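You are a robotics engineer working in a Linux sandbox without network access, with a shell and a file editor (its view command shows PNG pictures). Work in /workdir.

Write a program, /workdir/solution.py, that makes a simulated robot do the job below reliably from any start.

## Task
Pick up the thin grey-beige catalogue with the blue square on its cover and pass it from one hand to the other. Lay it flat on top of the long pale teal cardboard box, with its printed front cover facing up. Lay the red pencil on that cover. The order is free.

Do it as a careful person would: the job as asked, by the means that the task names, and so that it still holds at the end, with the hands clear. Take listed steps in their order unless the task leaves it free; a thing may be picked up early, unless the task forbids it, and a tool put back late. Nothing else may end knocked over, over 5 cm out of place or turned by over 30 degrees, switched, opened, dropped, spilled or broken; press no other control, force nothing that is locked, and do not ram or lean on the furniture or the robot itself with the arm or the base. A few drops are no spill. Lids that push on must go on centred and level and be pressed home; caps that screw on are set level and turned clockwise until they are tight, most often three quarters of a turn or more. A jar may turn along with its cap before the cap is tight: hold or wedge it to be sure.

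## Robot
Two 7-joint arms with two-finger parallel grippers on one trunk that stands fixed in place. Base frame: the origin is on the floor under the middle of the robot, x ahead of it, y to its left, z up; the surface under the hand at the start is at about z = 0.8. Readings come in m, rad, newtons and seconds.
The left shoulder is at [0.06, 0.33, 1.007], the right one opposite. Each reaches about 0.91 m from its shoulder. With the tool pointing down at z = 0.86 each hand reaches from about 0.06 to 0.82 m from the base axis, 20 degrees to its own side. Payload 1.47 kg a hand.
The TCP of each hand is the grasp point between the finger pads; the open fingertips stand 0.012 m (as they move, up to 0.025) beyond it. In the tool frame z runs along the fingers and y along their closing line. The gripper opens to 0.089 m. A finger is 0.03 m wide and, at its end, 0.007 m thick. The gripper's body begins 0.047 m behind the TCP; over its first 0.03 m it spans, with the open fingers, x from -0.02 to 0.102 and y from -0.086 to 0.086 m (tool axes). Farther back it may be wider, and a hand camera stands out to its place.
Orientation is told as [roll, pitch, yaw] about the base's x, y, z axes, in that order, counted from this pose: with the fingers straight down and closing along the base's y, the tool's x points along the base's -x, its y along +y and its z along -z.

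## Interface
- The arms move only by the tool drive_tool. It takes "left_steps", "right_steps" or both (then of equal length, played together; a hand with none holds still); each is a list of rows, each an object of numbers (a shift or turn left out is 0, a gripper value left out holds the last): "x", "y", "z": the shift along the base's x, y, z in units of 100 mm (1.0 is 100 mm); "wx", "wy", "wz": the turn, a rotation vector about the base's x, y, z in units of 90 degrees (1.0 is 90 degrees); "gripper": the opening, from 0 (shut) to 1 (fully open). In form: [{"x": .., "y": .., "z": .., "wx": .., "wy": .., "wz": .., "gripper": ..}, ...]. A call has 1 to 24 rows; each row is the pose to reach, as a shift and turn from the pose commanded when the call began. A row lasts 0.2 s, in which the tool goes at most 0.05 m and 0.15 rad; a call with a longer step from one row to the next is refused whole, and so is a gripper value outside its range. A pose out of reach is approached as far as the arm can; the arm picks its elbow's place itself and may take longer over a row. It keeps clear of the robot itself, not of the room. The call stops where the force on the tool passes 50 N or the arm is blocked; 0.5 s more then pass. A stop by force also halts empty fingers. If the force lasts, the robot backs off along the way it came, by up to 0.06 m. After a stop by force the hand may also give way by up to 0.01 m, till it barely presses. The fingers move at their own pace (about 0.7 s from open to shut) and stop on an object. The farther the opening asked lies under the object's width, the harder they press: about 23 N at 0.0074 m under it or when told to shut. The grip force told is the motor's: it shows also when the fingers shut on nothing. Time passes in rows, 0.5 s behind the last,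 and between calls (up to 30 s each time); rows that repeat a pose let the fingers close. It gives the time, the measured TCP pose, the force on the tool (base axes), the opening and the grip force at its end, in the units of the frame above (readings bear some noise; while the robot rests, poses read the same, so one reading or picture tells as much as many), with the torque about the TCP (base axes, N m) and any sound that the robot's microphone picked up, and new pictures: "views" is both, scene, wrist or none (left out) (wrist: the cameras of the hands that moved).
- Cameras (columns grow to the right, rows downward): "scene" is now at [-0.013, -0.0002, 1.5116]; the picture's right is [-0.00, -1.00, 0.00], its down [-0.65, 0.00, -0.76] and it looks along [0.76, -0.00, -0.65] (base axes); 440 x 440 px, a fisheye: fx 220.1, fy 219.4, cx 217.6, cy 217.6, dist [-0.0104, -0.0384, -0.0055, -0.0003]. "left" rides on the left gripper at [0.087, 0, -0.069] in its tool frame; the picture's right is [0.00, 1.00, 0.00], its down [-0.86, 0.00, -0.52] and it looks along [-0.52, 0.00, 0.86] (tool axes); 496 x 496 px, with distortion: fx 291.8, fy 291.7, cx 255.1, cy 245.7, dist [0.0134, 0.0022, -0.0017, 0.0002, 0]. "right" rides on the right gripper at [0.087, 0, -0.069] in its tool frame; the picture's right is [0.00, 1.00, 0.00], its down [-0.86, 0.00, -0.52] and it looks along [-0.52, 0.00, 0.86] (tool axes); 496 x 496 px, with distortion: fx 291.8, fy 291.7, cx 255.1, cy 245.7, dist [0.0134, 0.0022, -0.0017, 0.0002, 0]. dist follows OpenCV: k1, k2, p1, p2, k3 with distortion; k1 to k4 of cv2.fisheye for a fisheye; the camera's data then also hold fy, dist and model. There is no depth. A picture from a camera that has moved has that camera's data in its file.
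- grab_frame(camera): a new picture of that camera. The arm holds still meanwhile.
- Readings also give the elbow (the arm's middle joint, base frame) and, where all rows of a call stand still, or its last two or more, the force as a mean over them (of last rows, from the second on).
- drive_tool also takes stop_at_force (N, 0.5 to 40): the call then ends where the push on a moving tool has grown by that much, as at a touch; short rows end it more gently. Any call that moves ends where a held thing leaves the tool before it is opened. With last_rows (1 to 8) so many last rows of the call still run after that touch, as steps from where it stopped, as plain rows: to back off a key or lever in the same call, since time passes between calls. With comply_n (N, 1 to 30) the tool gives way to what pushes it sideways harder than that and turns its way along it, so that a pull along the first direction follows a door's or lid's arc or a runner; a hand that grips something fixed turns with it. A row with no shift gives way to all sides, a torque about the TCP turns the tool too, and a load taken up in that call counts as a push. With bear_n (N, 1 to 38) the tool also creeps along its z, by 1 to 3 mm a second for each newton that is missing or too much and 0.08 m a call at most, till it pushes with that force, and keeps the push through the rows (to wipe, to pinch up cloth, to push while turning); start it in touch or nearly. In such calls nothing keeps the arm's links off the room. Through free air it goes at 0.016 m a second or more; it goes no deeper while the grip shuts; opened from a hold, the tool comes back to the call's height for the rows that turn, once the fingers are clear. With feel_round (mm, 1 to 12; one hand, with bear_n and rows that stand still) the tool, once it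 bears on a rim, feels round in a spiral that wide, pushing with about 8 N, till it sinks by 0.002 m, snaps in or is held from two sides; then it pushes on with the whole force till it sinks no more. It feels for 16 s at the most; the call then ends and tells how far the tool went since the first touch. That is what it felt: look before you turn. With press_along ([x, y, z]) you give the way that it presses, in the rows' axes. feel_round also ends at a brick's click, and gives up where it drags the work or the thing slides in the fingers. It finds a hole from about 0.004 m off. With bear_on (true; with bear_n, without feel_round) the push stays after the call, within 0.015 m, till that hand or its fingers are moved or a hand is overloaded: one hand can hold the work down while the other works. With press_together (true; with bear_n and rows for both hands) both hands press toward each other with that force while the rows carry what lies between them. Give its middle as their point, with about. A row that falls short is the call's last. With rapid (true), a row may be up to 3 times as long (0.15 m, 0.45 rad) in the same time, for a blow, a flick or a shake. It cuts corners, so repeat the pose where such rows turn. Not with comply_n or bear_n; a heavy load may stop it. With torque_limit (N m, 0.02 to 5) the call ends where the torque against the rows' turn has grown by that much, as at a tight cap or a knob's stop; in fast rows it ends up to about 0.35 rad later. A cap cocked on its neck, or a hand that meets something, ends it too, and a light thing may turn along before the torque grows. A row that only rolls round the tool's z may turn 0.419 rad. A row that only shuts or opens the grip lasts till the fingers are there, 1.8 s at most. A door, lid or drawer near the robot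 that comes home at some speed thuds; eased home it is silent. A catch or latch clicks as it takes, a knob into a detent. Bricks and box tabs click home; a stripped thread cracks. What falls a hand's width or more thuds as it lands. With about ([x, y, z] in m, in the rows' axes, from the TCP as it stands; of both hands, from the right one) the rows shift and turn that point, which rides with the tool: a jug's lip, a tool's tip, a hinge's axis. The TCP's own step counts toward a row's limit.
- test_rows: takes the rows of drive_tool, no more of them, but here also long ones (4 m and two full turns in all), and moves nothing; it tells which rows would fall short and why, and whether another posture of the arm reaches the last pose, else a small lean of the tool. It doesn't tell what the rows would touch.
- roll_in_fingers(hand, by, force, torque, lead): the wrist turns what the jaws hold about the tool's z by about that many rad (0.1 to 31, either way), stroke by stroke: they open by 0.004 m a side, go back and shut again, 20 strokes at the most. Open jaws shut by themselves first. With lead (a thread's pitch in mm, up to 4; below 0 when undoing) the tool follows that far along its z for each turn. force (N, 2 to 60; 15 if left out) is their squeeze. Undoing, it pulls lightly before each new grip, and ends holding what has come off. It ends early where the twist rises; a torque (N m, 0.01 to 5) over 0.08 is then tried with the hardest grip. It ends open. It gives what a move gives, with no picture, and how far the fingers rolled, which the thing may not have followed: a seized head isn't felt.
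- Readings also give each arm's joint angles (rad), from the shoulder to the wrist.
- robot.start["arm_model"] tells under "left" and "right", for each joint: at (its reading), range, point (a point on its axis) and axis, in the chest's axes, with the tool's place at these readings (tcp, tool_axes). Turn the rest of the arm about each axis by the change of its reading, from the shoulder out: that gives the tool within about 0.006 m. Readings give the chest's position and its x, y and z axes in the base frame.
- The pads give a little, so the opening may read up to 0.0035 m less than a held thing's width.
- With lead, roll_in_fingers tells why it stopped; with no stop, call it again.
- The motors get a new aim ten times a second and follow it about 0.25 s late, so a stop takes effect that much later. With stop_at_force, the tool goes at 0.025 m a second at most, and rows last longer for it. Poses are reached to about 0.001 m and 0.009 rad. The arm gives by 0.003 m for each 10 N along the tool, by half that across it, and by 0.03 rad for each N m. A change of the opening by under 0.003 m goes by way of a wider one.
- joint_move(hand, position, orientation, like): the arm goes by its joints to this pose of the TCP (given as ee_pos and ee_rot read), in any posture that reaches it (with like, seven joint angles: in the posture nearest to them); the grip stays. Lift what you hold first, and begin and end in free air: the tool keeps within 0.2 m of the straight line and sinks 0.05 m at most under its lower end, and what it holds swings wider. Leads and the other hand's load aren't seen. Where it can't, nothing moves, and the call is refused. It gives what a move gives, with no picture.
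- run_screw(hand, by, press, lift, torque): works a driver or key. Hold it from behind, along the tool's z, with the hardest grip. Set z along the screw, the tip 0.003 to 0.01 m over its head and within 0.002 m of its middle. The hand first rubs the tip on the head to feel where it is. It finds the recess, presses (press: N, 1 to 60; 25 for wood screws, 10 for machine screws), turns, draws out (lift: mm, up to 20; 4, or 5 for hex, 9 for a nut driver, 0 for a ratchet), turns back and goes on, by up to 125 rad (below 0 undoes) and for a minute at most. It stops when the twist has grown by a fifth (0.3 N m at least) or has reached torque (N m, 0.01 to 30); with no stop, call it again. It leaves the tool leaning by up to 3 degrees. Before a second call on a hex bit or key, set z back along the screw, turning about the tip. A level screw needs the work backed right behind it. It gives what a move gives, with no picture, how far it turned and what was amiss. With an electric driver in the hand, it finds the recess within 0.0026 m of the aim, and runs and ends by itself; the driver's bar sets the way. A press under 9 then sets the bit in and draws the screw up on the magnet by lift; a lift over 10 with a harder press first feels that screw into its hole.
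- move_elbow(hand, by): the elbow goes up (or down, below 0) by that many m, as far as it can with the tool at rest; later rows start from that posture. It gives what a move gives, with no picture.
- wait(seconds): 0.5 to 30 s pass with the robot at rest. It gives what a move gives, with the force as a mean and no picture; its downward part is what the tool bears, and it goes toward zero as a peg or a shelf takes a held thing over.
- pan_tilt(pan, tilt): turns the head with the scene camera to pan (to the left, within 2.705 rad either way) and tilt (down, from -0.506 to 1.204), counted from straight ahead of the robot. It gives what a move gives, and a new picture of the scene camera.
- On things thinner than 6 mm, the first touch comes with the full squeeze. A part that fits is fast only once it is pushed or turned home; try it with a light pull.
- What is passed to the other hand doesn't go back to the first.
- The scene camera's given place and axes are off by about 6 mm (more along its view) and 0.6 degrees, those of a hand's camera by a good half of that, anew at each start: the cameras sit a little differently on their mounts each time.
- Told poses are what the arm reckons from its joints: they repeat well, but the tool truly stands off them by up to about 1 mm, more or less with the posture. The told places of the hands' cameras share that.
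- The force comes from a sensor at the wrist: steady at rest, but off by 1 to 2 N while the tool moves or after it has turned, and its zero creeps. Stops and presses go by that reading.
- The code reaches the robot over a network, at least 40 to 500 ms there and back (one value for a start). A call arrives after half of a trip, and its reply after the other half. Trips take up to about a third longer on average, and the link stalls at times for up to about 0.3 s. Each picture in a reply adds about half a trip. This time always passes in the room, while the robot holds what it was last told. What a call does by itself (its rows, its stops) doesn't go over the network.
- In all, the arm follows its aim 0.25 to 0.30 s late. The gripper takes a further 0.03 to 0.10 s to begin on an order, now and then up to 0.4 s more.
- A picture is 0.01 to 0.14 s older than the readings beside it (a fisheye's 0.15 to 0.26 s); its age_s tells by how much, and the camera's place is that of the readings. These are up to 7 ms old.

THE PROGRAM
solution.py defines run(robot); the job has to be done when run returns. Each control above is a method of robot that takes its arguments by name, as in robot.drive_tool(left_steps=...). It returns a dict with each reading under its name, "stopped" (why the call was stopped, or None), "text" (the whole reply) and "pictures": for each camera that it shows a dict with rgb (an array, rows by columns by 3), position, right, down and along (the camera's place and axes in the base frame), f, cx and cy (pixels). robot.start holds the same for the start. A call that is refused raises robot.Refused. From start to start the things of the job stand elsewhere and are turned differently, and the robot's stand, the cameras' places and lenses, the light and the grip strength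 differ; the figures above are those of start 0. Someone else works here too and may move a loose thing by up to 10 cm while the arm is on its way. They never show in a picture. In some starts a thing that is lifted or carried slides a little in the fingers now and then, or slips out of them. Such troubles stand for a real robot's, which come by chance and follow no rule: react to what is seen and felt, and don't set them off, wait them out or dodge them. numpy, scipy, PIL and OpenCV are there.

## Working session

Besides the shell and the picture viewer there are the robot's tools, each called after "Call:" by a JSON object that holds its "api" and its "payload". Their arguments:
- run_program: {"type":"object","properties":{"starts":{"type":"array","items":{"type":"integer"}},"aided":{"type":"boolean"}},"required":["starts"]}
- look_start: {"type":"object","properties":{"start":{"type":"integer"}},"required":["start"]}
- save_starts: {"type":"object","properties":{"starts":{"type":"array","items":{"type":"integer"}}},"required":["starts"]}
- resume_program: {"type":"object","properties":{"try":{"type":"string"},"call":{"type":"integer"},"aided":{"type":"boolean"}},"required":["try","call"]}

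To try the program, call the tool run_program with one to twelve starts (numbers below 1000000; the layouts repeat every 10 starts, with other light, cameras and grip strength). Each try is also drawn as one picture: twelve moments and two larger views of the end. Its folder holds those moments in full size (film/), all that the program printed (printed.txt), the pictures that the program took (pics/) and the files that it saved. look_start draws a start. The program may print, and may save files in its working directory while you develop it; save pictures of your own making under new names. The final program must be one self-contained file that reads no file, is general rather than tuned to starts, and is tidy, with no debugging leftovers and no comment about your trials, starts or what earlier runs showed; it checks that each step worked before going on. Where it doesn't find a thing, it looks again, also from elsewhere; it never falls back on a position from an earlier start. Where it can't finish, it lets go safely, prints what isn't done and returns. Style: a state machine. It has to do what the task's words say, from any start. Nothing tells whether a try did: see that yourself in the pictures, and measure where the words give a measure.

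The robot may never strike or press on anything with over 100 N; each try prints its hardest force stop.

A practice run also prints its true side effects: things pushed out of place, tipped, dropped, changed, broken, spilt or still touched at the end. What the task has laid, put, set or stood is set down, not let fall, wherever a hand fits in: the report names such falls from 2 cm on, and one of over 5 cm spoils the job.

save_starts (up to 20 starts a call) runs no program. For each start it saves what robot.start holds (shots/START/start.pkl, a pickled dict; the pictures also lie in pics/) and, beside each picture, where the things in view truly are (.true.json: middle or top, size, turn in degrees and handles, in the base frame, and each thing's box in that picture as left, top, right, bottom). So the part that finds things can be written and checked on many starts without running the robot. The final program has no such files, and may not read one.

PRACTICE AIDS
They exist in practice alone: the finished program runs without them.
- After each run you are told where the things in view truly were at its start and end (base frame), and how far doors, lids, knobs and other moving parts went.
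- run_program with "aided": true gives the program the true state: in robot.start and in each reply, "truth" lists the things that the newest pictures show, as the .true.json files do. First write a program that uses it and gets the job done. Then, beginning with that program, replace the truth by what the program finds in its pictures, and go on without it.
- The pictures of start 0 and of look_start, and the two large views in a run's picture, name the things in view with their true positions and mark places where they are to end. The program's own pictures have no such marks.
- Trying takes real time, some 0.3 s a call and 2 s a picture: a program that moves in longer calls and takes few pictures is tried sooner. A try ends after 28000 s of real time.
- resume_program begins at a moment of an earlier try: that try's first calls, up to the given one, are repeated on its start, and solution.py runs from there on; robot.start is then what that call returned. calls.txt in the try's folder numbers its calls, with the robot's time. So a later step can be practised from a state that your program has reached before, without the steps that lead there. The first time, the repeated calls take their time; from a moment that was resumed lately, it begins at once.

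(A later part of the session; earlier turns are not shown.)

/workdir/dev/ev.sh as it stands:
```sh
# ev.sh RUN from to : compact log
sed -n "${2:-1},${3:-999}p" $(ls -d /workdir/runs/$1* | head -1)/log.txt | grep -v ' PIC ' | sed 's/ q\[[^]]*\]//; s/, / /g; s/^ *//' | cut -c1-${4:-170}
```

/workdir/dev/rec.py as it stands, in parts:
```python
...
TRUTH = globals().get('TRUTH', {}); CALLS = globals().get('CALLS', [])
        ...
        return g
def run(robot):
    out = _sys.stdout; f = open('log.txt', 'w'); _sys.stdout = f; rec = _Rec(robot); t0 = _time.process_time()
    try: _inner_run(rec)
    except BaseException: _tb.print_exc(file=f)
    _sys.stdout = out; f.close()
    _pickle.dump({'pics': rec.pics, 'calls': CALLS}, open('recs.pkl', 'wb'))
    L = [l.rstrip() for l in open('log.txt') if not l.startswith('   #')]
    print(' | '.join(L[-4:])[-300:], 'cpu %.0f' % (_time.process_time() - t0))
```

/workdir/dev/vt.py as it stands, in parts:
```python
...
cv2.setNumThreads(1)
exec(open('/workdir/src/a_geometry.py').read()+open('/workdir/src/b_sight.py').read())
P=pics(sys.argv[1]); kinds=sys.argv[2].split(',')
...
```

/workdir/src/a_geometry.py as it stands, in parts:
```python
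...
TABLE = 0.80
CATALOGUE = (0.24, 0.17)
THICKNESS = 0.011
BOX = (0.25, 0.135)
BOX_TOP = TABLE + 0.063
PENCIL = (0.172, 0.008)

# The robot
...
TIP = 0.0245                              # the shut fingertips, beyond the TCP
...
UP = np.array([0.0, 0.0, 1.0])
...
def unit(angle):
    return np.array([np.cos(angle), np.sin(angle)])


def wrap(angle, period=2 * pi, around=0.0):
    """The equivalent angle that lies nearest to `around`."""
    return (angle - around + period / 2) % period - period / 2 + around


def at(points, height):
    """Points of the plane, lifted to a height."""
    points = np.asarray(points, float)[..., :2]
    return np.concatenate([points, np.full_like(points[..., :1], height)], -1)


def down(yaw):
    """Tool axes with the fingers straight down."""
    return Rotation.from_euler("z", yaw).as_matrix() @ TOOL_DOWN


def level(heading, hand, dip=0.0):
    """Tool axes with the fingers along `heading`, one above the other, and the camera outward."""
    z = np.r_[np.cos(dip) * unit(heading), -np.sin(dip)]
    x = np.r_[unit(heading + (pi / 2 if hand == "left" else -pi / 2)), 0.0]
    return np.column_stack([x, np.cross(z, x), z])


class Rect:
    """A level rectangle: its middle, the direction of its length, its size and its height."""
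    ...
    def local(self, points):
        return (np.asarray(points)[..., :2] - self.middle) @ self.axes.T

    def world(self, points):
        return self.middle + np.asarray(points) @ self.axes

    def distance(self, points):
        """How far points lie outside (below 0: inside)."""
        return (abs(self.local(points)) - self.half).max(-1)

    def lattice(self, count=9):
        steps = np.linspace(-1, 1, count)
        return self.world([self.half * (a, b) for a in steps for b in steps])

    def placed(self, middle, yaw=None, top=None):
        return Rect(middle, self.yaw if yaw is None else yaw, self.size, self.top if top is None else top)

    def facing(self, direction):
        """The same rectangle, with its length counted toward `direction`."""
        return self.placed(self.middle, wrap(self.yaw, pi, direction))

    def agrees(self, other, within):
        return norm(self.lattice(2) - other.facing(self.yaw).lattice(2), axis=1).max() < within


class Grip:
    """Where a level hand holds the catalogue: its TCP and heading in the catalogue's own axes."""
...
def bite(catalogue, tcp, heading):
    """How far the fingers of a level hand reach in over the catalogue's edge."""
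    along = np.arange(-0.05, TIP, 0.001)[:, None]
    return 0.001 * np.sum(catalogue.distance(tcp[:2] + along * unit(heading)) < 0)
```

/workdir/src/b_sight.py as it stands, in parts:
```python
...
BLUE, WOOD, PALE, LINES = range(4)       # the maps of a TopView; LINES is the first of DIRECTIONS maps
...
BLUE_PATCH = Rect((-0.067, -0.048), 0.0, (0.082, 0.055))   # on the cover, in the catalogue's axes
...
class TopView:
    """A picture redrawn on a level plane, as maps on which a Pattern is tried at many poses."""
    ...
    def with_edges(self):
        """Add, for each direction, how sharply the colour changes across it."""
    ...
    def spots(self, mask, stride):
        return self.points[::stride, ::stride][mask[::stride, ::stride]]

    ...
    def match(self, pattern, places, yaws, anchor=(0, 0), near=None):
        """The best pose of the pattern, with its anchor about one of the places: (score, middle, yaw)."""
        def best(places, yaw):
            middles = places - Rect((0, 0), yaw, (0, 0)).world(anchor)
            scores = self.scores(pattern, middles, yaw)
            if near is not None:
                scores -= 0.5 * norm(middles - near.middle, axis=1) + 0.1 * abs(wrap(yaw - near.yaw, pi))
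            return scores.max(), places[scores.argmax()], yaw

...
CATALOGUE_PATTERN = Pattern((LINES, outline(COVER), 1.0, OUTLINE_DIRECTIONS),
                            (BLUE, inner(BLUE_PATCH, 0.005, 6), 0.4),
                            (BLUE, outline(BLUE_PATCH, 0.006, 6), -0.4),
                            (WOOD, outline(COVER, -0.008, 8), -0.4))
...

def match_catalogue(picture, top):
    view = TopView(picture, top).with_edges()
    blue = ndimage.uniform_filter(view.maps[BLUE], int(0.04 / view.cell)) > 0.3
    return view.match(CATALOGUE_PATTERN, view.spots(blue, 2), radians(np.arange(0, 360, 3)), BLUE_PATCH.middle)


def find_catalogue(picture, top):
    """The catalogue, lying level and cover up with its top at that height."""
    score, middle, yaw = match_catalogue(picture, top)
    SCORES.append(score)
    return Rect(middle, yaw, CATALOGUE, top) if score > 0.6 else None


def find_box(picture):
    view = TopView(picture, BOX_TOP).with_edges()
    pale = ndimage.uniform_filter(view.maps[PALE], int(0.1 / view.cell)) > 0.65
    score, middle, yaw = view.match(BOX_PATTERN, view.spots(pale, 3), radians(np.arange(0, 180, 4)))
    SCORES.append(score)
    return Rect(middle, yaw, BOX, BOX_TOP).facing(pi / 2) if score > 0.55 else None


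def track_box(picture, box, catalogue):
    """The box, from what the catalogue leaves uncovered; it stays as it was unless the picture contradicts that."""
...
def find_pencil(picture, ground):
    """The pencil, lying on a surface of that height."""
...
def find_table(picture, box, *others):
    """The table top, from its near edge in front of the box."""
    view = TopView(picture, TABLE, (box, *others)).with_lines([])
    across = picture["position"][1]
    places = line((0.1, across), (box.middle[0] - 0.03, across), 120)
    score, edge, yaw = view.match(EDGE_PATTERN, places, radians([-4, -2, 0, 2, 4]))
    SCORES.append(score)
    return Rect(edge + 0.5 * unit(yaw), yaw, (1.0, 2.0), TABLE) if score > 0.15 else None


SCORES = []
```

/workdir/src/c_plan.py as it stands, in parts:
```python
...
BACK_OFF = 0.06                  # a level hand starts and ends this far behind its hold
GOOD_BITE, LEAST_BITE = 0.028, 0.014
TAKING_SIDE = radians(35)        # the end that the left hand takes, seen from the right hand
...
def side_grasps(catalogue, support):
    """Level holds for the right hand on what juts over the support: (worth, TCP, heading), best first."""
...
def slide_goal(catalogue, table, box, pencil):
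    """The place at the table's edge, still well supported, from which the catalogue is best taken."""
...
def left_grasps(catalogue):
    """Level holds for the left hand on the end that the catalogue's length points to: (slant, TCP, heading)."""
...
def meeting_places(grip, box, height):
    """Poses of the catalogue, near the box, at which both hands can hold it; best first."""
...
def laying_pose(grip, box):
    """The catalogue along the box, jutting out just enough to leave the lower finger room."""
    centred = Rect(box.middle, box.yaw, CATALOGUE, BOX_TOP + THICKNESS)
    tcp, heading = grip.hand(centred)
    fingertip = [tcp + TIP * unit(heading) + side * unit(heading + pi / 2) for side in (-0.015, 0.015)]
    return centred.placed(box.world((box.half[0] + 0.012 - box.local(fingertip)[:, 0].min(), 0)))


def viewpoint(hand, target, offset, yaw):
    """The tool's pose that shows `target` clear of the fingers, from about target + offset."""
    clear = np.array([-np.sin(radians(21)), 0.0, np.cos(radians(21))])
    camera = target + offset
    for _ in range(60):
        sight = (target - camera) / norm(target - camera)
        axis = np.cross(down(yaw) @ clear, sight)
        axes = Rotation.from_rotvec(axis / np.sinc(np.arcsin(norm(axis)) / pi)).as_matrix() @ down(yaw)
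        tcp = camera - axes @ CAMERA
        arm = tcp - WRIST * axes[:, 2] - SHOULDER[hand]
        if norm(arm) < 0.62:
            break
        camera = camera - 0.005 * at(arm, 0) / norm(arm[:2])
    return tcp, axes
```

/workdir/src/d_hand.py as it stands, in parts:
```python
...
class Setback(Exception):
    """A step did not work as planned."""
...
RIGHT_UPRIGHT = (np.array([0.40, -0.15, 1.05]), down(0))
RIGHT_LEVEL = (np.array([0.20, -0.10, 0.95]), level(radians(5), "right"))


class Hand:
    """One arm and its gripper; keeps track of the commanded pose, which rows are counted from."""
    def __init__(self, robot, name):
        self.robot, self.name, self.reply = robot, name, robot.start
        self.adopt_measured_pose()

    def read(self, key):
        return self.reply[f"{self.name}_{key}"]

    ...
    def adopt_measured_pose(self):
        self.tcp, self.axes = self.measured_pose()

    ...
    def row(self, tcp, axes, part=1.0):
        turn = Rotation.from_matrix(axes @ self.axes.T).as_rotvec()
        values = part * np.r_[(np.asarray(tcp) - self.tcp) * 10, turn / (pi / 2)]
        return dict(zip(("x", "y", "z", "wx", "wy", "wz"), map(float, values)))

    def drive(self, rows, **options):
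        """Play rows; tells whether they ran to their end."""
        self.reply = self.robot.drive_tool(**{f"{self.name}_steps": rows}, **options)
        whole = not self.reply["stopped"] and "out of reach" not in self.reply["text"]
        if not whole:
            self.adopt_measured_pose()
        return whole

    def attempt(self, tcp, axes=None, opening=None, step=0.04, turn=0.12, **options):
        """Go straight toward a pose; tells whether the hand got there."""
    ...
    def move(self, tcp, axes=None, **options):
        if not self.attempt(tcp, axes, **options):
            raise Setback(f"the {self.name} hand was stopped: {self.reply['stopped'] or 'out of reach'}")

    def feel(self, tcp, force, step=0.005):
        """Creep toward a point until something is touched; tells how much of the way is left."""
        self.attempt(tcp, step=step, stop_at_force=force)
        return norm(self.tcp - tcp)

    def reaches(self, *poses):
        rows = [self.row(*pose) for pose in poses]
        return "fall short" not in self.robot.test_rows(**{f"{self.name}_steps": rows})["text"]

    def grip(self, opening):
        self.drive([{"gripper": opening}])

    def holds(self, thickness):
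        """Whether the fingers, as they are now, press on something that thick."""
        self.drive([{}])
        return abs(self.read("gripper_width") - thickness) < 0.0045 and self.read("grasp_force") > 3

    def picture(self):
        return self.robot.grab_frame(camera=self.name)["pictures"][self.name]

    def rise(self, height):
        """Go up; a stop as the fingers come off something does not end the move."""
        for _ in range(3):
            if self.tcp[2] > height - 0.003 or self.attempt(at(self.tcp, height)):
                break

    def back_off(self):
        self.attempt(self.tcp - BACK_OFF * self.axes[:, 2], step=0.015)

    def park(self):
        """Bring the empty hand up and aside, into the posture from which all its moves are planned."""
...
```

```bash
cd /workdir; python - <<'E'
s=open('src/b_sight.py').read()
s=s.replace("TABLE) if score > 0.15 else None","TABLE) if score > 0.08 else None")
a=s.index("def match_catalogue"); b=s.index("def find_box")
s=s[:a]+'''def find_catalogue(picture, *tops):
    """The catalogue, lying level and cover up with its top at the one of these heights that fits best."""
    fits = []
    for top in tops:
        view = TopView(picture, top).with_edges()
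        blue = ndimage.uniform_filter(view.maps[BLUE], int(0.04 / view.cell)) > 0.3
        yaws = radians(np.arange(0, 360, 3))
        fits.append((*view.match(CATALOGUE_PATTERN, view.spots(blue, 2), yaws, BLUE_PATCH.middle), top))
    score, middle, yaw, top = max(fits, key=first)
    SCORES.append(score)
    return Rect(middle, yaw, CATALOGUE, top) if score > 0.6 else None


'''+s[b:]
open('src/b_sight.py','w').write(s)
g=open('src/a_geometry.py').read()
g=g.replace("BOX_TOP = TABLE + 0.063\n","BOX_TOP = TABLE + 0.063\nON_TABLE, ON_BOX = TABLE + THICKNESS, BOX_TOP + THICKNESS   # the heights of the catalogue's cover\n")
open('src/a_geometry.py','w').write(g)
E
cat > src/e_job.py <<'E'
# ------------------------------------------------------------------ the job

CARRY = 0.955        # at this height the knuckles of a level hand clear the box
MAX_STATES, MAX_SETBACKS = 45, 7
HEAD_VIEWS = [(0.0, 1.1), (-0.4, 1.0), (0.4, 1.0), (0.0, 0.8)]
SEARCH_SPOTS = [("right", (0.35, -0.2)), ("left", (0.35, 0.2)), ("right", (0.55, -0.1)), ("left", (0.55, 0.25))]
VIEW_SHIFTS = np.array([(0, 0, 0), (0.05, 0.05, 0), (-0.04, 0.06, 0.01), (0.04, -0.05, 0.01)])


class Job:
    """A state machine: each state is a method that returns the next one, or raises Setback."""

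    def __init__(self, robot):
        self.robot = robot
        self.left, self.right = Hand(robot, "left"), Hand(robot, "right")
        self.table = self.box = self.catalogue = self.pencil = self.grip = None
        self.passed = self.laid = False
        self.slides = self.pushes = 0

    def run(self):
        state, setbacks = self.survey, 0
        for _ in range(MAX_STATES):
            try:
                state = state()
            except (Setback, self.robot.Refused) as why:
                print(f"{state.__name__}: {why}")
                state, setbacks = self.regroup, setbacks + 1
            if state is None:
                print("Done: the catalogue was passed and lies on the box, with the pencil on its cover.")
                return
            if setbacks > MAX_SETBACKS:
                break
        self.give_up()

    def give_up(self):
        for hand in (self.right, self.left):
            try:
                hand.set_down()
            except (Setback, self.robot.Refused) as why:
                print(f"letting go: {why}")
        steps = {"pass the catalogue": self.passed, "lay it on the box": self.laid, "lay the pencil on it": False}
        print("Not done:", ", ".join(step for step, done in steps.items() if not done))

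    # ---- looking

    def head_picture(self, pan=0.0, tilt=1.1):
        return self.robot.pan_tilt(pan=pan, tilt=tilt)["pictures"]["scene"]

    def search(self, find, name):
        """Find a thing roughly: with the head, and failing that with the parked hands' cameras."""
        for view in HEAD_VIEWS:
            thing = find(self.head_picture(*view))
            if thing is not None:
                return thing
        for side, spot in SEARCH_SPOTS:
            hand = getattr(self, side)
            hand.attempt(*viewpoint(side, at(spot, TABLE), (0.0, 0.0, 0.36), 0.0))
            thing = find(hand.picture())
            hand.park()
            if thing is not None:
                return thing
        raise Setback(f"the {name} is not to be seen")

    def examine(self, hand, thing, offset, yaw, find, name):
        """Look at a thing closely with a hand's camera, from one place after another."""
        for shift in VIEW_SHIFTS:
            hand.attempt(*viewpoint(hand.name, at(thing.middle, thing.top), offset + shift, yaw), opening=1.0)
            picture = hand.picture()
            found = find(picture)
            if found is not None:
                return found, picture
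        raise Setback(f"the {name} is not where it was")

    def examine_catalogue(self, hand, expected, offset, yaw=0.0):
        catalogue, picture = self.examine(hand, expected, offset, yaw,
                                          lambda picture: find_catalogue(picture, expected.top), "catalogue")
        return catalogue.facing(expected.yaw), picture

    def examine_stack(self):
        """Look down on the catalogue and on the box under it."""
        catalogue, picture = self.examine(self.left, self.catalogue, (0.0, 0.0, 0.34), 0.0,
                                          lambda picture: find_catalogue(picture, ON_BOX, ON_TABLE), "catalogue")
        self.catalogue, self.laid = catalogue, catalogue.top == ON_BOX
        if not self.laid:
            raise Setback("the catalogue does not lie on the box")
        self.box = track_box(picture, self.box, catalogue)
        return picture

    def spot_pencil(self, picture):
        """The pencil, on the catalogue's cover or on the table."""
        pencil = find_pencil(picture, self.catalogue.top)
        if pencil is not None and self.catalogue.distance(pencil.middle) < 0:
            return pencil
        return find_pencil(picture, TABLE)

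    # ---- states

    def survey(self):
        """Find the box and the table's edge."""
        def find(picture):
            box = find_box(picture)
            table = box and find_table(picture, box)
            return table and (box, table)

        self.right.park()
        self.left.park()
        (self.box, self.table), _ = self.examine(self.left, self.search(find_box, "box"), (0.0, 0.0, 0.34), 0.0, find, "box")
        self.left.park()
        return self.locate

    def locate(self):
        """Find the catalogue, and go on according to where it lies."""
        self.catalogue = self.search(lambda picture: find_catalogue(picture, ON_TABLE, ON_BOX), "catalogue")
        self.slides = self.pushes = 0
        if self.catalogue.top == ON_BOX and self.passed:
            return self.centre
        self.passed = self.laid = False
        self.pencil = find_pencil(self.head_picture(), TABLE)
        self.right.move(*RIGHT_UPRIGHT)
        self.right.move(*RIGHT_LEVEL, opening=PINCH_OPENING)
        return self.pick

    def pick(self):
        """The right hand pinches the jutting edge, watched by the left hand's camera, and lifts."""
        left, right = self.left, self.right
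        catalogue, picture = self.examine_catalogue(left, self.catalogue, (0.0, 0.1, 0.34))
        self.catalogue = catalogue
        self.table = find_table(picture, self.box, catalogue) or self.table
        support = self.table if catalogue.top == ON_TABLE else self.box
        wanted = GOOD_BITE if self.slides < 2 else LEAST_BITE
        height = catalogue.top - 0.003
        grasps = [grasp for grasp in side_grasps(catalogue, support) if bite(catalogue, *grasp[1:]) > wanted - 0.002]
        for _, tcp, heading in grasps[:25]:
            axes = level(heading, "right", dip=radians(4))
            before = tcp - (bite(catalogue, tcp, heading) + 0.02) * unit(heading)
            way = [at(before, height + 0.09), at(before, height), at(tcp, height), at(tcp, CARRY)]
            if right.reaches(*[(point, axes) for point in way]):
                break
        else:
            return self.slide
        right.move(way[0], axes)
        right.move(way[1] + 0.04 * UP)
        for point in way[1:3]:
            short = right.feel(point, force=4, step=0.01)
            seen = find_catalogue(left.picture(), catalogue.top)
            if short > 0.008 or seen is None or not seen.agrees(catalogue, 0.008):
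                right.move(at(before, right.tcp[2]), step=0.015)
                right.move(way[0])
                self.catalogue = seen or catalogue
                return self.pick
        if short > 0:
            right.move(right.tcp - 0.003 * axes[:, 2])
        right.take(THICKNESS, "catalogue")
        self.grip = Grip(seen.facing(heading + TAKING_SIDE), right.tcp, heading)
        left.park()
        right.move(right.tcp + 0.04 * UP, level(heading, "right"), step=0.012)
        return self.carry

    def slide(self):
        """The right hand's shut fingertips draw the catalogue to where it juts over the table's edge."""
        right = self.right
        if self.slides >= 3:
            raise Setback("the catalogue cannot be taken at the table's edge")
        self.slides += 1
        self.left.park()
        right.move(*RIGHT_LEVEL)
        right.move(*RIGHT_UPRIGHT)
        catalogue, _ = self.examine_catalogue(right, self.catalogue, (0.0, 0.0, 0.32))
        goal = slide_goal(catalogue, self.table, self.box, self.pencil)
        if goal is None:
            raise Setback("there is no way to slide the catalogue to the edge")
        touch = at(catalogue.middle, catalogue.top + TIP)
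        right.move(touch + 0.03 * UP, down(0), opening=0.0)
        right.feel(touch - 0.005 * UP, force=3)
        if abs(right.tcp[2] - touch[2]) > 0.004:
            raise Setback("the fingers did not come down on the catalogue")
        right.drag(goal.middle - catalogue.middle)
        right.rise(0.95)
        right.move(*RIGHT_UPRIGHT, opening=PINCH_OPENING)
        right.move(*RIGHT_LEVEL)
        self.catalogue = goal
        return self.pick

    def carry(self):
        """The right hand brings the catalogue to where the left can take its other end."""
        right = self.right
        right.move(at(right.tcp, CARRY), step=0.025)
        right.check_hold(THICKNESS, "catalogue")
        for place in meeting_places(self.grip, self.box, CARRY)[:25]:
            tcp, heading = self.grip.hand(place)
            axes = level(heading, "right")
            if right.reaches((at(tcp, CARRY), axes), (at(tcp - BACK_OFF * unit(heading), CARRY), axes)):
                break
        else:
            raise Setback("the hands cannot meet")
        right.move(at(tcp, CARRY), axes, step=0.025, turn=0.08)
        right.check_hold(THICKNESS, "catalogue")
        return self.hand_over

    def hand_over(self):
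        """The left hand looks, and takes hold; only then does the right let go."""
        left, right = self.left, self.right
        catalogue, _ = self.examine_catalogue(left, self.grip.catalogue(right.tcp, right.heading), (0.0, 0.04, 0.3))
        self.grip = Grip(catalogue, right.tcp, right.heading)
        left.park()
        for _, tcp, heading in left_grasps(catalogue):
            axes, tcp = level(heading, "left"), at(tcp, right.tcp[2] - 0.002)
            way = [tcp - 0.08 * axes[:, 2] + 0.05 * UP, tcp - BACK_OFF * axes[:, 2], tcp]
            if left.reaches(*[(point, axes) for point in way]):
                break
        else:
            raise Setback("the left hand cannot reach the catalogue")
        left.move(way[0], axes)
        left.move(way[1], opening=0.55)
        right.check_hold(THICKNESS, "catalogue")
        if left.feel(tcp, force=4, step=0.01) > 0.008:
            raise Setback("the left hand met the catalogue's edge")
        left.take(THICKNESS, "catalogue")
        right.check_hold(THICKNESS, "catalogue")
        right.grip(0.5)
        self.passed, self.grip = True, Grip(catalogue, left.tcp, heading)
        right.back_off()
        right.park()
        return self.lay

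    def lay(self):
        """The left hand lays the catalogue on the box, its own end jutting out, and slips off it."""
        left, right = self.left, self.right
        rest = BOX_TOP + THICKNESS / 2

        def hover(height):
            tcp, heading = self.grip.hand(laying_pose(self.grip, self.box))
            left.resting_place = at(tcp, rest), level(heading, "left")
            left.move(at(tcp, left.tcp[2]), level(heading, "left"), step=0.025, turn=0.08)
            left.move(at(tcp, height), step=0.02)
            left.check_hold(THICKNESS, "catalogue")

        hover(rest + 0.03)
        expected = self.grip.catalogue(left.tcp, left.heading)
        catalogue, picture = self.examine_catalogue(right, expected, (-0.04, -0.14, 0.3), radians(45))
        self.grip = Grip(catalogue, left.tcp, left.heading)
        self.box = track_box(picture, self.box, catalogue)
        hover(rest + 0.015)
        left.feel(at(left.tcp, rest - 0.006), force=2, step=0.002)
        if abs(left.tcp[2] - rest) > 0.005:
            raise Setback("the catalogue did not come to rest on the box")
        self.catalogue = self.grip.catalogue(left.tcp, left.heading)
        left.grip(0.23)
        left.back_off()
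        right.park()
        left.park()
        return self.centre

    def centre(self):
        """The left hand's fingertips nudge the catalogue over the middle of the box."""
        left = self.left
        self.examine_stack()
        catalogue = self.catalogue
        error = catalogue.local(self.box.middle)
        side = np.argmax(abs(error))
        if abs(error[side]) < 0.012 or self.pushes >= 4:
            left.park()
            return self.pick_pencil
        self.pushes += 1
        way = np.sign(error[side]) * catalogue.axes[side]
        contact = catalogue.middle - (catalogue.half[side] + 0.007) * way
        height = BOX_TOP + 0.003 + TIP
        axes = down(wrap(np.arctan2(way[1], way[0]) + pi / 2, pi, radians(80)))
        left.move(at(contact - 0.015 * way, 0.96), axes, opening=0.0)
        left.move(at(left.tcp, height + 0.02))
        if left.feel(at(left.tcp, height), force=3) < 0.003:
            left.feel(at(contact + abs(error[side]) * way, height), force=8)
            left.move(left.tcp - at(0.01 * way, 0))
        left.rise(1.0)
        self.catalogue = catalogue.placed(self.box.middle)
        return self.centre

    def pick_pencil(self):
        """The right hand takes the pencil by its middle, from above."""
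        right = self.right
        pencil = self.search(self.spot_pencil, "pencil")
        if lies_on(pencil, self.catalogue):
            return self.inspect
        ground = pencil.top - PENCIL[1]
        pencil, _ = self.examine(right, pencil, (-0.03, 0.0, 0.28), 0.0, lambda picture: find_pencil(picture, ground), "pencil")
        for _ in range(4):
            right.move(at(pencil.middle, ground + TIP + 0.08), down(wrap(pencil.yaw, pi, radians(-60))), opening=0.45)
            seen = find_pencil(right.picture(), ground)
            if seen is None:
                raise Setback("the pencil is not where it was")
            still, pencil = norm(seen.local(pencil.lattice(2))[:, 1], np.inf) < 0.012, seen
            if still:
                break
        right.move(at(pencil.middle, ground + TIP + 0.02))
        if right.feel(at(pencil.middle, ground + TIP - 0.004), force=2, step=0.003) > 0.01:
            raise Setback("the fingers met something above the pencil")
        right.move(right.tcp + 0.0005 * UP)
        right.take(PENCIL[1], "pencil")
        return self.lay_pencil

    def lay_pencil(self):
        """The right hand sets the pencil down along the middle of the cover."""
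        right, cover = self.right, self.catalogue
        rest = cover.top + TIP
        right.move(at(right.tcp, rest + 0.03), step=0.025)
        right.check_hold(PENCIL[1], "pencil")
        right.move(at(cover.middle, rest + 0.03), down(wrap(cover.yaw, pi, -pi / 2)), step=0.03)
        right.move(at(right.tcp, rest + 0.012))
        right.check_hold(PENCIL[1], "pencil")
        right.feel(at(right.tcp, rest - 0.005), force=2, step=0.002)
        if abs(right.tcp[2] - rest) > 0.006:
            raise Setback("the pencil did not come to rest on the cover")
        right.grip(0.3)
        right.park()
        return self.inspect

    def inspect(self):
        """Make sure that all lies as asked, with both hands out of the way."""
        picture = self.examine_stack()
        pencil = self.spot_pencil(picture)
        self.left.park()
        if self.box.distance(self.catalogue.middle) > -0.03:
            raise Setback("the catalogue does not lie squarely on the box")
        if pencil is None or not lies_on(pencil, self.catalogue):
            raise Setback("the pencil does not lie on the cover")
        return None

    def regroup(self):
        """After a setback: go on with what is still held, or else clear both hands and look afresh."""
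        left, right = self.left, self.right
        if right.is_level and right.holds(THICKNESS):
            left.withdraw()
            return self.carry
        if not right.is_level and right.holds(PENCIL[1]):
            return self.lay_pencil
        right.withdraw()
        if self.passed and left.is_level and left.holds(THICKNESS):
            return self.lay
        left.withdraw()
        return self.survey if self.box is None else self.locate


def run(robot):
    Job(robot).run()
E
python - <<'E'
h=open('/workdir/src/d_hand.py').read()
h=h.replace('''level(radians(5), "right"))

''','''level(radians(5), "right"))
PINCH_OPENING = 0.35

''',1)
h=h.replace('''robot, name, robot.start
''','''robot, name, robot.start
        self.resting_place = None   # a pose at which what the hand holds can be let go
''')
h=h.replace('''    def picture(self):''','''    def check_hold(self, thickness, name):
        if not self.holds(thickness):
            raise Setback(f"the {self.name} hand does not hold the {name}")

    def take(self, thickness, name):
        self.grip(0.0)
        self.check_hold(thickness, name)
        self.resting_place = self.tcp, self.axes

    def drag(self, shift):
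        """Press on what lies under the fingertips and draw it along."""
        shift = at(shift, 0) * (1 + 0.007 / max(norm(shift), 0.007))
        count = int(np.clip(norm(shift) / 0.005, 4, 20))
        self.drive([self.row(self.tcp + shift, self.axes, max(0, i - 2) / count) for i in range(count + 3)], bear_n=9)
        self.adopt_measured_pose()

    def picture(self):''')
h=h.rstrip()+'''

    def withdraw(self):
        """Let go, draw the fingers back and park."""
        self.drive([{}])
        self.adopt_measured_pose()
        if self.read("gripper_width") < 0.02:
            self.grip(0.25)
        if self.is_level and self.tcp[2] < 1.0:
            self.back_off()
        self.park()

    def set_down(self):
        """Put down whatever the hand still holds, then withdraw."""
        if self.resting_place is not None and (self.holds(THICKNESS) or self.holds(PENCIL[1])):
            tcp, axes = self.resting_place
            self.rise(CARRY)
            self.move(at(tcp, self.tcp[2]), axes, step=0.025, turn=0.08)
            self.feel(tcp, force=3)
        self.withdraw()


'''
open('/workdir/src/d_hand.py','w').write(h)
c=open('/workdir/src/c_plan.py').read()
c=c.replace('''def viewpoint(''','''def lies_on(pencil, catalogue):
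    return pencil.top > catalogue.top and catalogue.distance(pencil.lattice(2)).max() < 0


def viewpoint(''')
open('/workdir/src/c_plan.py','w').write(c)
r=open('/workdir/dev/rec.py').read()
r=r.replace("def run(robot):\n    out","""def _watch(name, key):
    f = globals()[name]
    def g(picture, *a):
        r = f(picture, *a); t = TRUTH.get(key); e = ''
        if r is not None and t is not None:
            T = Rect(t['centre'], radians(t['yaw']), (1, 1))
            e = 'err %s %.1f top %.3f' % ((1000 * T.local(r.middle)).round(), np.degrees(wrap(r.yaw - T.yaw, pi)), r.top) if name != 'find_table' else 'err %.0f' % (1000 * (r.world((-0.5, 0))[0] - TRUTH['box0'] + 0.09))
        print('   #  SEE %s uid %s %s score %.2f %s' % (name, picture.get('uid'), 'NONE' if r is None else '', SCORES[-1], e))
        return r
    globals()[name] = g
for _n, _k in (('find_catalogue', 'catalogue'), ('find_box', 'box lid'), ('track_box', 'box lid'), ('find_pencil', 'pencil'), ('find_table', 'box lid')): _watch(_n, _k)
def run(robot):
    out""").replace("L[-4:])[-300:], 'cpu %.0f' % (_time.process_time() - t0))","L[-6:]).replace('Done: the catalogue was passed and lies on the box, with the pencil on its cover.', 'DONE')[-420:], 'cpu %.0f' % (_time.process_time() - t0))")
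open('/workdir/dev/rec.py','w').write(r)
E
cat > dev/build.sh <<'E'
cd /workdir
if [ "$1" = rec ]; then cat src/a_geometry.py src/b_sight.py src/c_plan.py src/d_hand.py src/e_job.py dev/rec.py > solution.py
else cat src/a_geometry.py src/b_sight.py src/c_plan.py src/d_hand.py src/e_job.py | grep -v 'SCORES' | cat -s | python -c "
import sys,re
s=sys.stdin.read()
s=re.sub(r'\n+(\n(?:def |class |# ------))', r'\n\n\1', s)
sys.stdout.write(s)" > solution.py; fi
python -m py_compile solution.py && wc -l solution.py
E
tail -5 src/b_sight.py; bash dev/build.sh rec
```

```text
SCORES = []


1029 solution.py
```

Call:
{"api": "run_program", "payload": {"starts": [2,18,20,21,24,26], "aided": true}}

```text
start 2: the program ran to its end; ended at 209 s after 105 calls; force stops 0; side effects: none; picture: runs/017_start2/film.png
truly, at the start (base frame, m): spares catalogue middle [0.322, -0.074, 0.805], turned 179.0 degrees; buttonhole kit box lid middle [0.32, 0.22, 0.834], turned -90.0 degrees; pencil middle [0.401, -0.226, 0.804], turned -26.0 degrees; leather tab middle [0.56, 0.215, 0.801], turned -83.0 degrees; leather strap middle [0.575, 0.275, 0.801], turned -95.0 degrees; heavy thread spool middle [0.67, 0.175, 0.822], turned -90.0 degrees; leather panel middle [0.57, -0.25, 0.801], turned -87.0 degrees; leather strap middle [0.58, 0.335, 0.801], turned -86.0 degrees; empty bobbin middle [0.71, 0.258, 0.809], turned -90.0 degrees; leather wax tin middle [0.56, -0.4, 0.811], turned -90.0 degrees; empty bobbin middle [0.71, 0.29, 0.809], turned -90.0 degrees; bobbin tray middle [0.71, 0.29, 0.806], turned -94.0 degrees; nail brush middle [0.72, -0.23, 0.817], turned -85.0 degrees; dip dish middle [0.72, -0.37, 0.815], turned -90.0 degrees
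truly, at the end (base frame, m): spares catalogue middle [0.325, 0.213, 0.868], turned -92.0 degrees; buttonhole kit box lid middle [0.32, 0.22, 0.834], turned -90.0 degrees; pencil middle [0.324, 0.209, 0.878], turned -92.0 degrees; leather wax tin middle [0.56, -0.4, 0.811], turned -90.0 degrees; leather strap middle [0.58, 0.335, 0.801], turned -86.0 degrees; sponge middle [0.57, -0.53, 0.816]; leather strap middle [0.575, 0.275, 0.801], turned -95.0 degrees; leather tab middle [0.56, 0.215, 0.801], turned -83.0 degrees; leather panel middle [0.57, -0.25, 0.801], turned -87.0 degrees
truly, parts that move: knee lever turns from 0 (shut) to 12 (open) degrees: -0 at the start, -0 to -0 on the way, -0 at the end
DONE cpu 16

start 18: the program ran to its end; ended at 246 s after 106 calls; force stops 0; side effects: none; picture: runs/017_start18/film.png
truly, at the start (base frame, m): spares catalogue middle [0.305, -0.092, 0.805], turned 109.0 degrees; buttonhole kit box lid middle [0.32, 0.22, 0.834], turned -90.0 degrees; pencil middle [0.364, -0.281, 0.804], turned -175.0 degrees; leather panel middle [0.57, -0.25, 0.801], turned -87.0 degrees; leather wax tin middle [0.56, -0.4, 0.811], turned -90.0 degrees; nail brush middle [0.72, -0.23, 0.817], turned -85.0 degrees; dip dish middle [0.72, -0.37, 0.815], turned -90.0 degrees; leather tab middle [0.56, 0.215, 0.801], turned -83.0 degrees; sponge middle [0.57, -0.53, 0.816]; heavy thread spool middle [0.67, 0.175, 0.822], turned -90.0 degrees; leather strap middle [0.575, 0.275, 0.801], turned -95.0 degrees; sewing machine oil bottle middle [0.85, -0.37, 0.856], turned -90.0 degrees; leather strap middle [0.58, 0.335, 0.801], turned -86.0 degrees; art brush middle [0.79, -0.51, 0.805], turned -10.0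 degrees; bobbin tray middle [0.71, 0.29, 0.806], turned -94.0 degrees; full bobbin middle [0.71, 0.322, 0.809], turned -90.0 degrees
truly, at the end (base frame, m): spares catalogue middle [0.319, 0.218, 0.868], turned 90.0 degrees; buttonhole kit box lid middle [0.32, 0.22, 0.834], turned -90.0 degrees; pencil middle [0.318, 0.226, 0.878], turned 90.0 degrees; leather wax tin middle [0.56, -0.4, 0.811], turned -90.0 degrees; leather strap middle [0.58, 0.335, 0.801], turned -86.0 degrees; sponge middle [0.57, -0.53, 0.816]; leather strap middle [0.575, 0.275, 0.801], turned -95.0 degrees; leather tab middle [0.56, 0.215, 0.801], turned -83.0 degrees; leather panel middle [0.57, -0.25, 0.801], turned -87.0 degrees
truly, parts that move: knee lever turns from 0 (shut) to 12 (open) degrees: -0 at the start, -0 to -0 on the way, -0 at the end
DONE cpu 17

start 20: the program ran to its end; ended at 278 s after 139 calls; force stops 0; side effects: none; picture: runs/017_start20/film.png
truly, at the start (base frame, m): spares catalogue middle [0.367, -0.104, 0.805], turned 165.0 degrees; buttonhole kit box lid middle [0.37, 0.22, 0.834], turned -90.0 degrees; pencil middle [0.457, -0.324, 0.804], turned -69.0 degrees; leather tab middle [0.61, 0.215, 0.801], turned -83.0 degrees; leather panel middle [0.62, -0.25, 0.801], turned -87.0 degrees; leather strap middle [0.625, 0.275, 0.801], turned -95.0 degrees; heavy thread spool middle [0.72, 0.175, 0.822], turned -90.0 degrees; leather wax tin middle [0.61, -0.4, 0.811], turned -90.0 degrees; leather strap middle [0.63, 0.335, 0.801], turned -86.0 degrees; nail brush middle [0.77, -0.23, 0.817], turned -85.0 degrees; bobbin tray middle [0.76, 0.29, 0.806], turned -94.0 degrees
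truly, at the end (base frame, m): spares catalogue middle [0.373, 0.217, 0.868], turned -89.0 degrees; buttonhole kit box lid middle [0.37, 0.22, 0.834], turned -90.0 degrees; pencil middle [0.373, 0.219, 0.878], turned -89.0 degrees; leather wax tin middle [0.61, -0.4, 0.811], turned -90.0 degrees; leather strap middle [0.63, 0.335, 0.801], turned -86.0 degrees; sponge middle [0.62, -0.53, 0.816]; leather strap middle [0.625, 0.275, 0.801], turned -95.0 degrees; leather tab middle [0.61, 0.215, 0.801], turned -83.0 degrees; leather panel middle [0.62, -0.25, 0.801], turned -87.0 degrees
truly, parts that move: knee lever turns from 0 (shut) to 12 (open) degrees: -0 at the start, -0 to -0 on the way, -0 at the end
lay_pencil: the right hand was stopped: stopped in row 10 (right hand): the held thing left the tool; the commanded pose is now the measured one | pick_pencil: the right hand does not hold the pencil | DONE cpu 22

start 21: the program ran to its end; ended at 235 s after 108 calls; force stops 0; side effects: none; picture: runs/017_start21/film.png
truly, at the start (base frame, m): spares catalogue middle [0.346, -0.175, 0.805], turned 86.0 degrees; buttonhole kit box lid middle [0.37, 0.17, 0.834], turned -90.0 degrees; pencil middle [0.465, -0.448, 0.804], turned -92.0 degrees; leather tab middle [0.61, 0.165, 0.801], turned -83.0 degrees; leather wax tin middle [0.61, -0.45, 0.811], turned -90.0 degrees; leather strap middle [0.625, 0.225, 0.801], turned -95.0 degrees; sponge middle [0.62, -0.58, 0.816]; heavy thread spool middle [0.72, 0.125, 0.822], turned -90.0 degrees; leather panel middle [0.62, -0.3, 0.801], turned -87.0 degrees; leather strap middle [0.63, 0.285, 0.801], turned -86.0 degrees; dip dish middle [0.77, -0.42, 0.815], turned -90.0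 degrees; bobbin tray middle [0.76, 0.24, 0.806], turned -94.0 degrees; nail brush middle [0.77, -0.28, 0.817], turned -85.0 degrees
truly, at the end (base frame, m): spares catalogue middle [0.373, 0.16, 0.868], turned 90.0 degrees; buttonhole kit box lid middle [0.37, 0.17, 0.834], turned -90.0 degrees; pencil middle [0.373, 0.151, 0.878], turned -90.0 degrees; leather wax tin middle [0.61, -0.45, 0.811], turned -90.0 degrees; leather strap middle [0.63, 0.285, 0.801], turned -86.0 degrees; leather panel middle [0.62, -0.3, 0.801], turned -87.0 degrees; sponge middle [0.62, -0.58, 0.816]; leather strap middle [0.625, 0.225, 0.801], turned -95.0 degrees
truly, parts that move: knee lever turns from 0 (shut) to 12 (open) degrees: -0 at the start, -0 to -0 on the way, -0 at the end
DONE cpu 18

start 24: the program ran to its end; ended at 221 s after 94 calls; force stops 0; side effects: none; picture: runs/017_start24/film.png
truly, at the start (base frame, m): spares catalogue middle [0.317, -0.094, 0.805], turned 23.0 degrees; buttonhole kit box lid middle [0.32, 0.22, 0.834], turned -90.0 degrees; pencil middle [0.419, -0.388, 0.804], turned 64.0 degrees; leather wax tin middle [0.56, -0.4, 0.811], turned -90.0 degrees; sponge middle [0.57, -0.53, 0.816]; leather panel middle [0.57, -0.25, 0.801], turned -87.0 degrees; leather tab middle [0.56, 0.215, 0.801], turned -83.0 degrees; dip dish middle [0.72, -0.37, 0.815], turned -90.0 degrees; leather strap middle [0.575, 0.275, 0.801], turned -95.0 degrees; nail brush middle [0.72, -0.23, 0.817], turned -85.0 degrees; heavy thread spool middle [0.67, 0.175, 0.822], turned -90.0 degrees; leather strap middle [0.58, 0.335, 0.801], turned -86.0 degrees
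truly, at the end (base frame, m): spares catalogue middle [0.322, 0.213, 0.868], turned 90.0 degrees; buttonhole kit box lid middle [0.32, 0.22, 0.834], turned -90.0 degrees; pencil middle [0.324, 0.214, 0.878], turned 90.0 degrees; leather wax tin middle [0.56, -0.4, 0.811], turned -90.0 degrees; leather strap middle [0.58, 0.335, 0.801], turned -86.0 degrees; sponge middle [0.57, -0.53, 0.816]; leather strap middle [0.575, 0.275, 0.801], turned -95.0 degrees; leather panel middle [0.57, -0.25, 0.801], turned -87.0 degrees; leather tab middle [0.56, 0.215, 0.801], turned -83.0 degrees
truly, parts that move: knee lever turns from 0 (shut) to 12 (open) degrees: -0 at the start, -0 to -0 on the way, -0 at the end
DONE cpu 15

start 26: the program ran to its end; ended at 169 s after 92 calls; force stops 0; side effects: none; picture: runs/017_start26/film.png
truly, at the start (base frame, m): spares catalogue middle [0.304, -0.055, 0.805], turned 0.0 degrees; buttonhole kit box lid middle [0.32, 0.22, 0.834], turned -90.0 degrees; pencil middle [0.307, -0.246, 0.804], turned -51.0 degrees; leather tab middle [0.56, 0.215, 0.801], turned -83.0 degrees; leather strap middle [0.575, 0.275, 0.801], turned -95.0 degrees; heavy thread spool middle [0.67, 0.175, 0.822], turned -90.0 degrees; leather panel middle [0.57, -0.25, 0.801], turned -87.0 degrees; leather strap middle [0.58, 0.335, 0.801], turned -86.0 degrees; leather wax tin middle [0.56, -0.4, 0.811], turned -90.0 degrees; empty bobbin middle [0.71, 0.258, 0.809], turned -90.0 degrees; empty bobbin middle [0.71, 0.29, 0.809], turned -90.0 degrees; bobbin tray middle [0.71, 0.29, 0.806], turned -94.0 degrees; nail brush middle [0.72, -0.23, 0.817], turned -85.0 degrees; dip dish middle [0.72, -0.37, 0.815], turned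 -90.0 degrees; sponge middle [0.57, -0.53, 0.816]
truly, at the end (base frame, m): spares catalogue middle [0.326, 0.219, 0.868], turned 90.0 degrees; buttonhole kit box lid middle [0.32, 0.22, 0.834], turned -90.0 degrees; pencil middle [0.328, 0.213, 0.878], turned -90.0 degrees; leather wax tin middle [0.56, -0.4, 0.811], turned -90.0 degrees; leather strap middle [0.58, 0.335, 0.801], turned -86.0 degrees; sponge middle [0.57, -0.53, 0.816]; leather strap middle [0.575, 0.275, 0.801], turned -95.0 degrees; leather panel middle [0.57, -0.25, 0.801], turned -87.0 degrees; leather tab middle [0.56, 0.215, 0.801], turned -83.0 degrees
truly, parts that move: knee lever turns from 0 (shut) to 12 (open) degrees: -0 at the start, -0 to -0 on the way, -0 at the end
DONE cpu 14
```

```bash
cd /workdir; grep -n "pick_pencil" runs/017_start20/log.txt | head -1; bash dev/ev.sh 017_start20 | awk '/pick_pencil/{f=1} f' | cut -c1-175 | head -70
```

```text
95:   #71 pick_pencil PIC scene uid 14
#72 t153 pick_pencil R p[0.505 -0.316 1.0] r[-0.0 0.26 -0.0] F[-0.3 0.6 0.1] T[-0.13 -0.15 0.06] w0.0889 g0 
#  SEE find_pencil uid 15  score 0.67 err [-6.  2.] 0.1 top 0.808
#74 t157 pick_pencil R p[0.456 -0.319 0.906] r[0.0 0.0 -1.2] F[0.1 0.1 0.0] T[-0.05 -0.11 0.08] w0.0403 g0 
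#  SEE find_pencil uid 16  score 0.70 err [-2.  3.] -0.2 top 0.808
#76 t159 pick_pencil R p[0.458 -0.321 0.845] r[-0.0 0.01 -1.2] F[0.1 0.3 -0.3] T[-0.07 -0.12 0.08] w0.0403 g0 
#77 t162 pick_pencil R p[0.458 -0.322 0.824] r[0.0 0.0 -1.2] F[0.0 0.2 1.3] T[-0.03 0.02 0.0] w0.0403 g0 STOP in row 9 (right hand): the force on the tool changed by as m
#78 t163 pick_pencil R p[0.458 -0.322 0.824] r[0.0 0.01 -1.2] F[-0.1 0.2 0.4] T[-0.02 0.01 0.0] w0.0403 g0 
#79 t164 pick_pencil R p[0.458 -0.323 0.825] r[0.0 0.0 -1.2] F[-0.6 -0.1 2.8] T[-0.06 0.0 0.06] w0.0073 g25 
#79 TRUE pencil [0.459 -0.323 0.804] -69 t5
#80 t165 pick_pencil R p[0.458 -0.323 0.825] r[0.0 0.0 -1.2] F[-0.6 -0.2 2.9] T[-0.05 -0.01 0.05] w0.0073 g25 
#81 t167 lay_pencil R p[0.458 -0.322 0.929] r[0.0 0.01 -1.2] F[0.0 0.1 -0.2] T[-0.03 -0.01 -0.01] w0.0073 g25 
#81 TRUE pencil [0.458 -0.323 0.907] -69 t5
#82 t168 lay_pencil R p[0.458 -0.322 0.929] r[0.0 0.01 -1.2] F[0.0 0.1 -0.1] T[-0.02 -0.01 -0.01] w0.0073 g25 
#83 t171 lay_pencil R p[0.419 -0.078 0.928] r[0.0 0.0 -1.35] F[-0.8 2.5 -0.1] T[-0.23 -0.1 0.01] w0.0000 g20 STOP in row 10 (right hand): the held thing left the tool; th
#83 TEXT heard: thud
#83 TRUE pencil [0.439 -0.201 0.804] -74 t18
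lay_pencil: the right hand was stopped: stopped in row 10 (right hand): the held thing left the tool; the commanded pose is now the measured one
#84 t172 regroup R p[0.42 -0.081 0.928] r[0.0 0.0 -1.36] F[0.1 0.1 0.1] T[-0.02 0.0 0.0] w0.0000 g20 
#85 t173 regroup R p[0.42 -0.081 0.928] r[0.0 0.0 -1.36] F[0.1 0.2 -0.1] T[-0.04 0.0 0.0] w0.0000 g20 
#86 t174 regroup R p[0.42 -0.081 0.928] r[0.0 0.0 -1.36] F[0.3 0.0 0.0] T[0.0 0.04 0.0] w0.0221 g0 
#87 t175 regroup R p[0.42 -0.082 1.0] r[0.0 0.0 -1.36] F[0.1 0.0 -0.1] T[-0.02 0.0 0.0] w0.0221 g0 
#88 t178 regroup R p[0.345 -0.36 1.066] r[0.0 0.0 -0.24] F[0.0 0.2 -0.1] T[-0.04 0.04 -0.03] w0.0889 g0 
#88 TEXT right hand out of reach approached as far as the arm can: row 10 (row 10: joint 3 7 at its end (1 is at the shoulder); short by 0.003 m and 0.017 rad)
#89 t182 regroup R p[0.33 -0.421 1.081] r[-0.0 -0.0 0.0] F[0.1 0.2 0.0] T[-0.03 0.05 -0.04] w0.0889 g0 
#90 t183 regroup L p[0.38 0.42 1.1] r[-0.01 0.0 1.04] F[0.0 -0.3 -0.5] T[0.03 -0.02 0.0] w0.0884 g0 
#91 t184 regroup L p[0.38 0.42 1.099] r[-0.01 0.0 1.04] F[-0.3 -0.2 -0.4] T[0.02 -0.04 0.0] w0.0884 g0 
#  SEE find_catalogue uid 17  score 0.97 err [-9. 13.] 0.3 top 0.874
#93 t189 centre L p[0.443 0.227 1.118] r[0.0 0.37 -0.0] F[0.1 0.1 0.0] T[-0.03 0.02 0.0] w0.0884 g0 
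#  SEE find_catalogue uid 18  score 1.05 err [-3.  0.] 1.1 top 0.874
#  SEE track_box uid 18  score 0.00 err [-3. -1.] 0.1 top 0.863
#95 t194 centre L p[0.38 0.42 1.099] r[-0.0 -0.0 1.05] F[-0.3 -0.1 -0.6] T[0.01 -0.05 0.0] w0.0884 g0 
#  SEE find_pencil uid 19  score 0.42 err [-45. -30.] -1.0 top 0.882
#  SEE find_pencil uid 19  score 0.44 err [12. 15.] -1.1 top 0.808
#97 t199 pick_pencil R p[0.494 -0.207 0.998] r[-0.0 0.26 -0.0] F[0.0 0.7 -0.1] T[-0.1 0.02 -0.01] w0.0889 g0 
#  SEE find_pencil uid 20  score 0.68 err [-8.  3.] -1.2 top 0.808
#99 t203 pick_pencil R p[0.439 -0.192 0.904] r[-0.0 0.0 -1.32] F[0.2 0.3 -0.1] T[-0.05 0.03 0.0] w0.0395 g0 
#  SEE find_pencil uid 21  score 0.69 err [-2.  4.] 1.5 top 0.808
#101 t205 pick_pencil R p[0.442 -0.198 0.844] r[-0.0 0.0 -1.31] F[0.0 0.3 -0.1] T[-0.04 -0.01 0.01] w0.0395 g0 
#101 TRUE pencil [0.422 -0.253 0.804] -75 t44
#102 t207 pick_pencil R p[0.442 -0.198 0.824] r[-0.0 0.0 -1.32] F[-0.2 0.0 0.8] T[-0.02 -0.04 0.0] w0.0395 g0 STOP in row 9 (right hand): the force on the tool changed by
#102 TRUE pencil [0.418 -0.261 0.804] -75 t54
#103 t208 pick_pencil R p[0.442 -0.198 0.824] r[-0.0 0.0 -1.32] F[-0.2 0.1 0.5] T[-0.02 -0.02 -0.01] w0.0395 g0 
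#104 t210 pick_pencil R p[0.442 -0.198 0.824] r[-0.0 0.0 -1.31] F[-0.5 0.2 0.8] T[-0.01 -0.01 -0.01] w0.0000 g21 
#105 t211 pick_pencil R p[0.442 -0.198 0.824] r[-0.0 0.0 -1.32] F[-0.5 0.1 0.6] T[-0.01 -0.03 -0.01] w0.0000 g20 
pick_pencil: the right hand does not hold the pencil
#106 t212 regroup R p[0.442 -0.198 0.824] r[-0.0 0.0 -1.32] F[-0.3 0.0 0.7] T[0.0 -0.01 -0.01] w0.0000 g20 
#107 t213 regroup R p[0.442 -0.198 0.824] r[-0.0 0.0 -1.32] F[-0.3 0.0 0.6] T[0.0 0.0 0.0] w0.0000 g21 
#108 t214 regroup R p[0.443 -0.198 0.825] r[0.0 0.0 -1.32] F[0.2 -0.1 2.5] T[-0.05 0.0 -0.02] w0.0221 g0 
#109 t216 regroup R p[0.442 -0.198 1.001] r[0.0 0.0 -1.32] F[0.1 -0.1 0.3] T[0.0 0.0 0.0] w0.0221 g0 
#110 t218 regroup R p[0.353 -0.373 1.063] r[0.0 0.0 -0.28] F[0.2 0.3 0.4] T[-0.04 0.04 -0.04] w0.0889 g0 
#110 TEXT right hand out of reach approached as far as the arm can: row 9 (row 9: joint 3 7 at its end (1 is at the shoulder); short by 0.008 m and 0.035 rad)
#111 t222 regroup R p[0.329 -0.42 1.08] r[0.0 -0.0 0.0] F[-0.2 0.2 0.2] T[-0.03 0.01 -0.04] w0.0889 g0 
#112 t223 regroup L p[0.38 0.42 1.1] r[-0.0 -0.0 1.05] F[0.1 0.0 -0.3] T[-0.01 0.0 0.0] w0.0884 g0 
#113 t224 regroup L p[0.38 0.42 1.1] r[-0.0 -0.0 1.05] F[-0.1 0.0 -0.6] T[-0.01 -0.01 0.0] w0.0884 g0 
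#  SEE find_catalogue uid 22  score 0.97 err [-8. 12.] 0.1 top 0.874
#115 t229 centre L p[0.442 0.226 1.119] r[0.0 0.36 -0.0] F[0.0 -0.1 -0.1] T[0.01 0.01 -0.01] w0.0884 g0 
#  SEE find_catalogue uid 23  score 1.06 err [-3.  0.] 0.1 top 0.874
#  SEE track_box uid 23  score 0.00 err [-3. -1.] 0.1 top 0.863
#117 t235 centre L p[0.38 0.419 1.099] r[0.0 0.0 1.05] F[0.2 0.2 -0.6] T[-0.04 0.02 0.01] w0.0884 g0 
#  SEE find_pencil uid 24  score 0.41 err [-49. -27.] -0.0 top 0.882
#  SEE find_pencil uid 24  score 0.42 err [ 8. 15.] -0.0 top 0.808
#119 t239 pick_pencil R p[0.471 -0.265 0.999] r[-0.01 0.26 -0.0] F[-0.2 0.4 -0.1] T[-0.07 -0.01 -0.03] w0.0889 g0 
#  SEE find_pencil uid 25  score 0.51 err [-6.  1.] 0.4 top 0.808
#121 t243 pick_pencil R p[0.417 -0.256 0.904] r[-0.0 0.0 -1.31] F[-0.1 0.2 0.1] T[-0.03 -0.01 0.0] w0.0403 g0 
#  SEE find_pencil uid 26  score 0.73 err [-4.  4.] -1.3 top 0.808
#123 t245 pick_pencil R p[0.422 -0.256 0.844] r[-0.0 0.0 -1.31] F[0.1 0.3 0.3] T[-0.05 0.0 0.0] w0.0403 g0 
#124 t247 pick_pencil R p[0.422 -0.257 0.824] r[-0.0 0.0 -1.31] F[-0.2 -0.6 1.4] T[-0.01 -0.02 -0.01] w0.0403 g0 STOP in row 9 (right hand): the force on the tool changed
#125 t248 pick_pencil R p[0.422 -0.257 0.824] r[-0.0 0.0 -1.31] F[-0.1 -0.2 0.7] T[-0.02 -0.01 -0.01] w0.0403 g0 
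#126 t250 pick_pencil R p[0.422 -0.257 0.825] r[-0.0 0.0 -1.3] F[0.1 -0.2 1.3] T[-0.05 -0.03 -0.03] w0.0068 g25 
#126 TRUE pencil [0.422 -0.259 0.804] -75 t81
```

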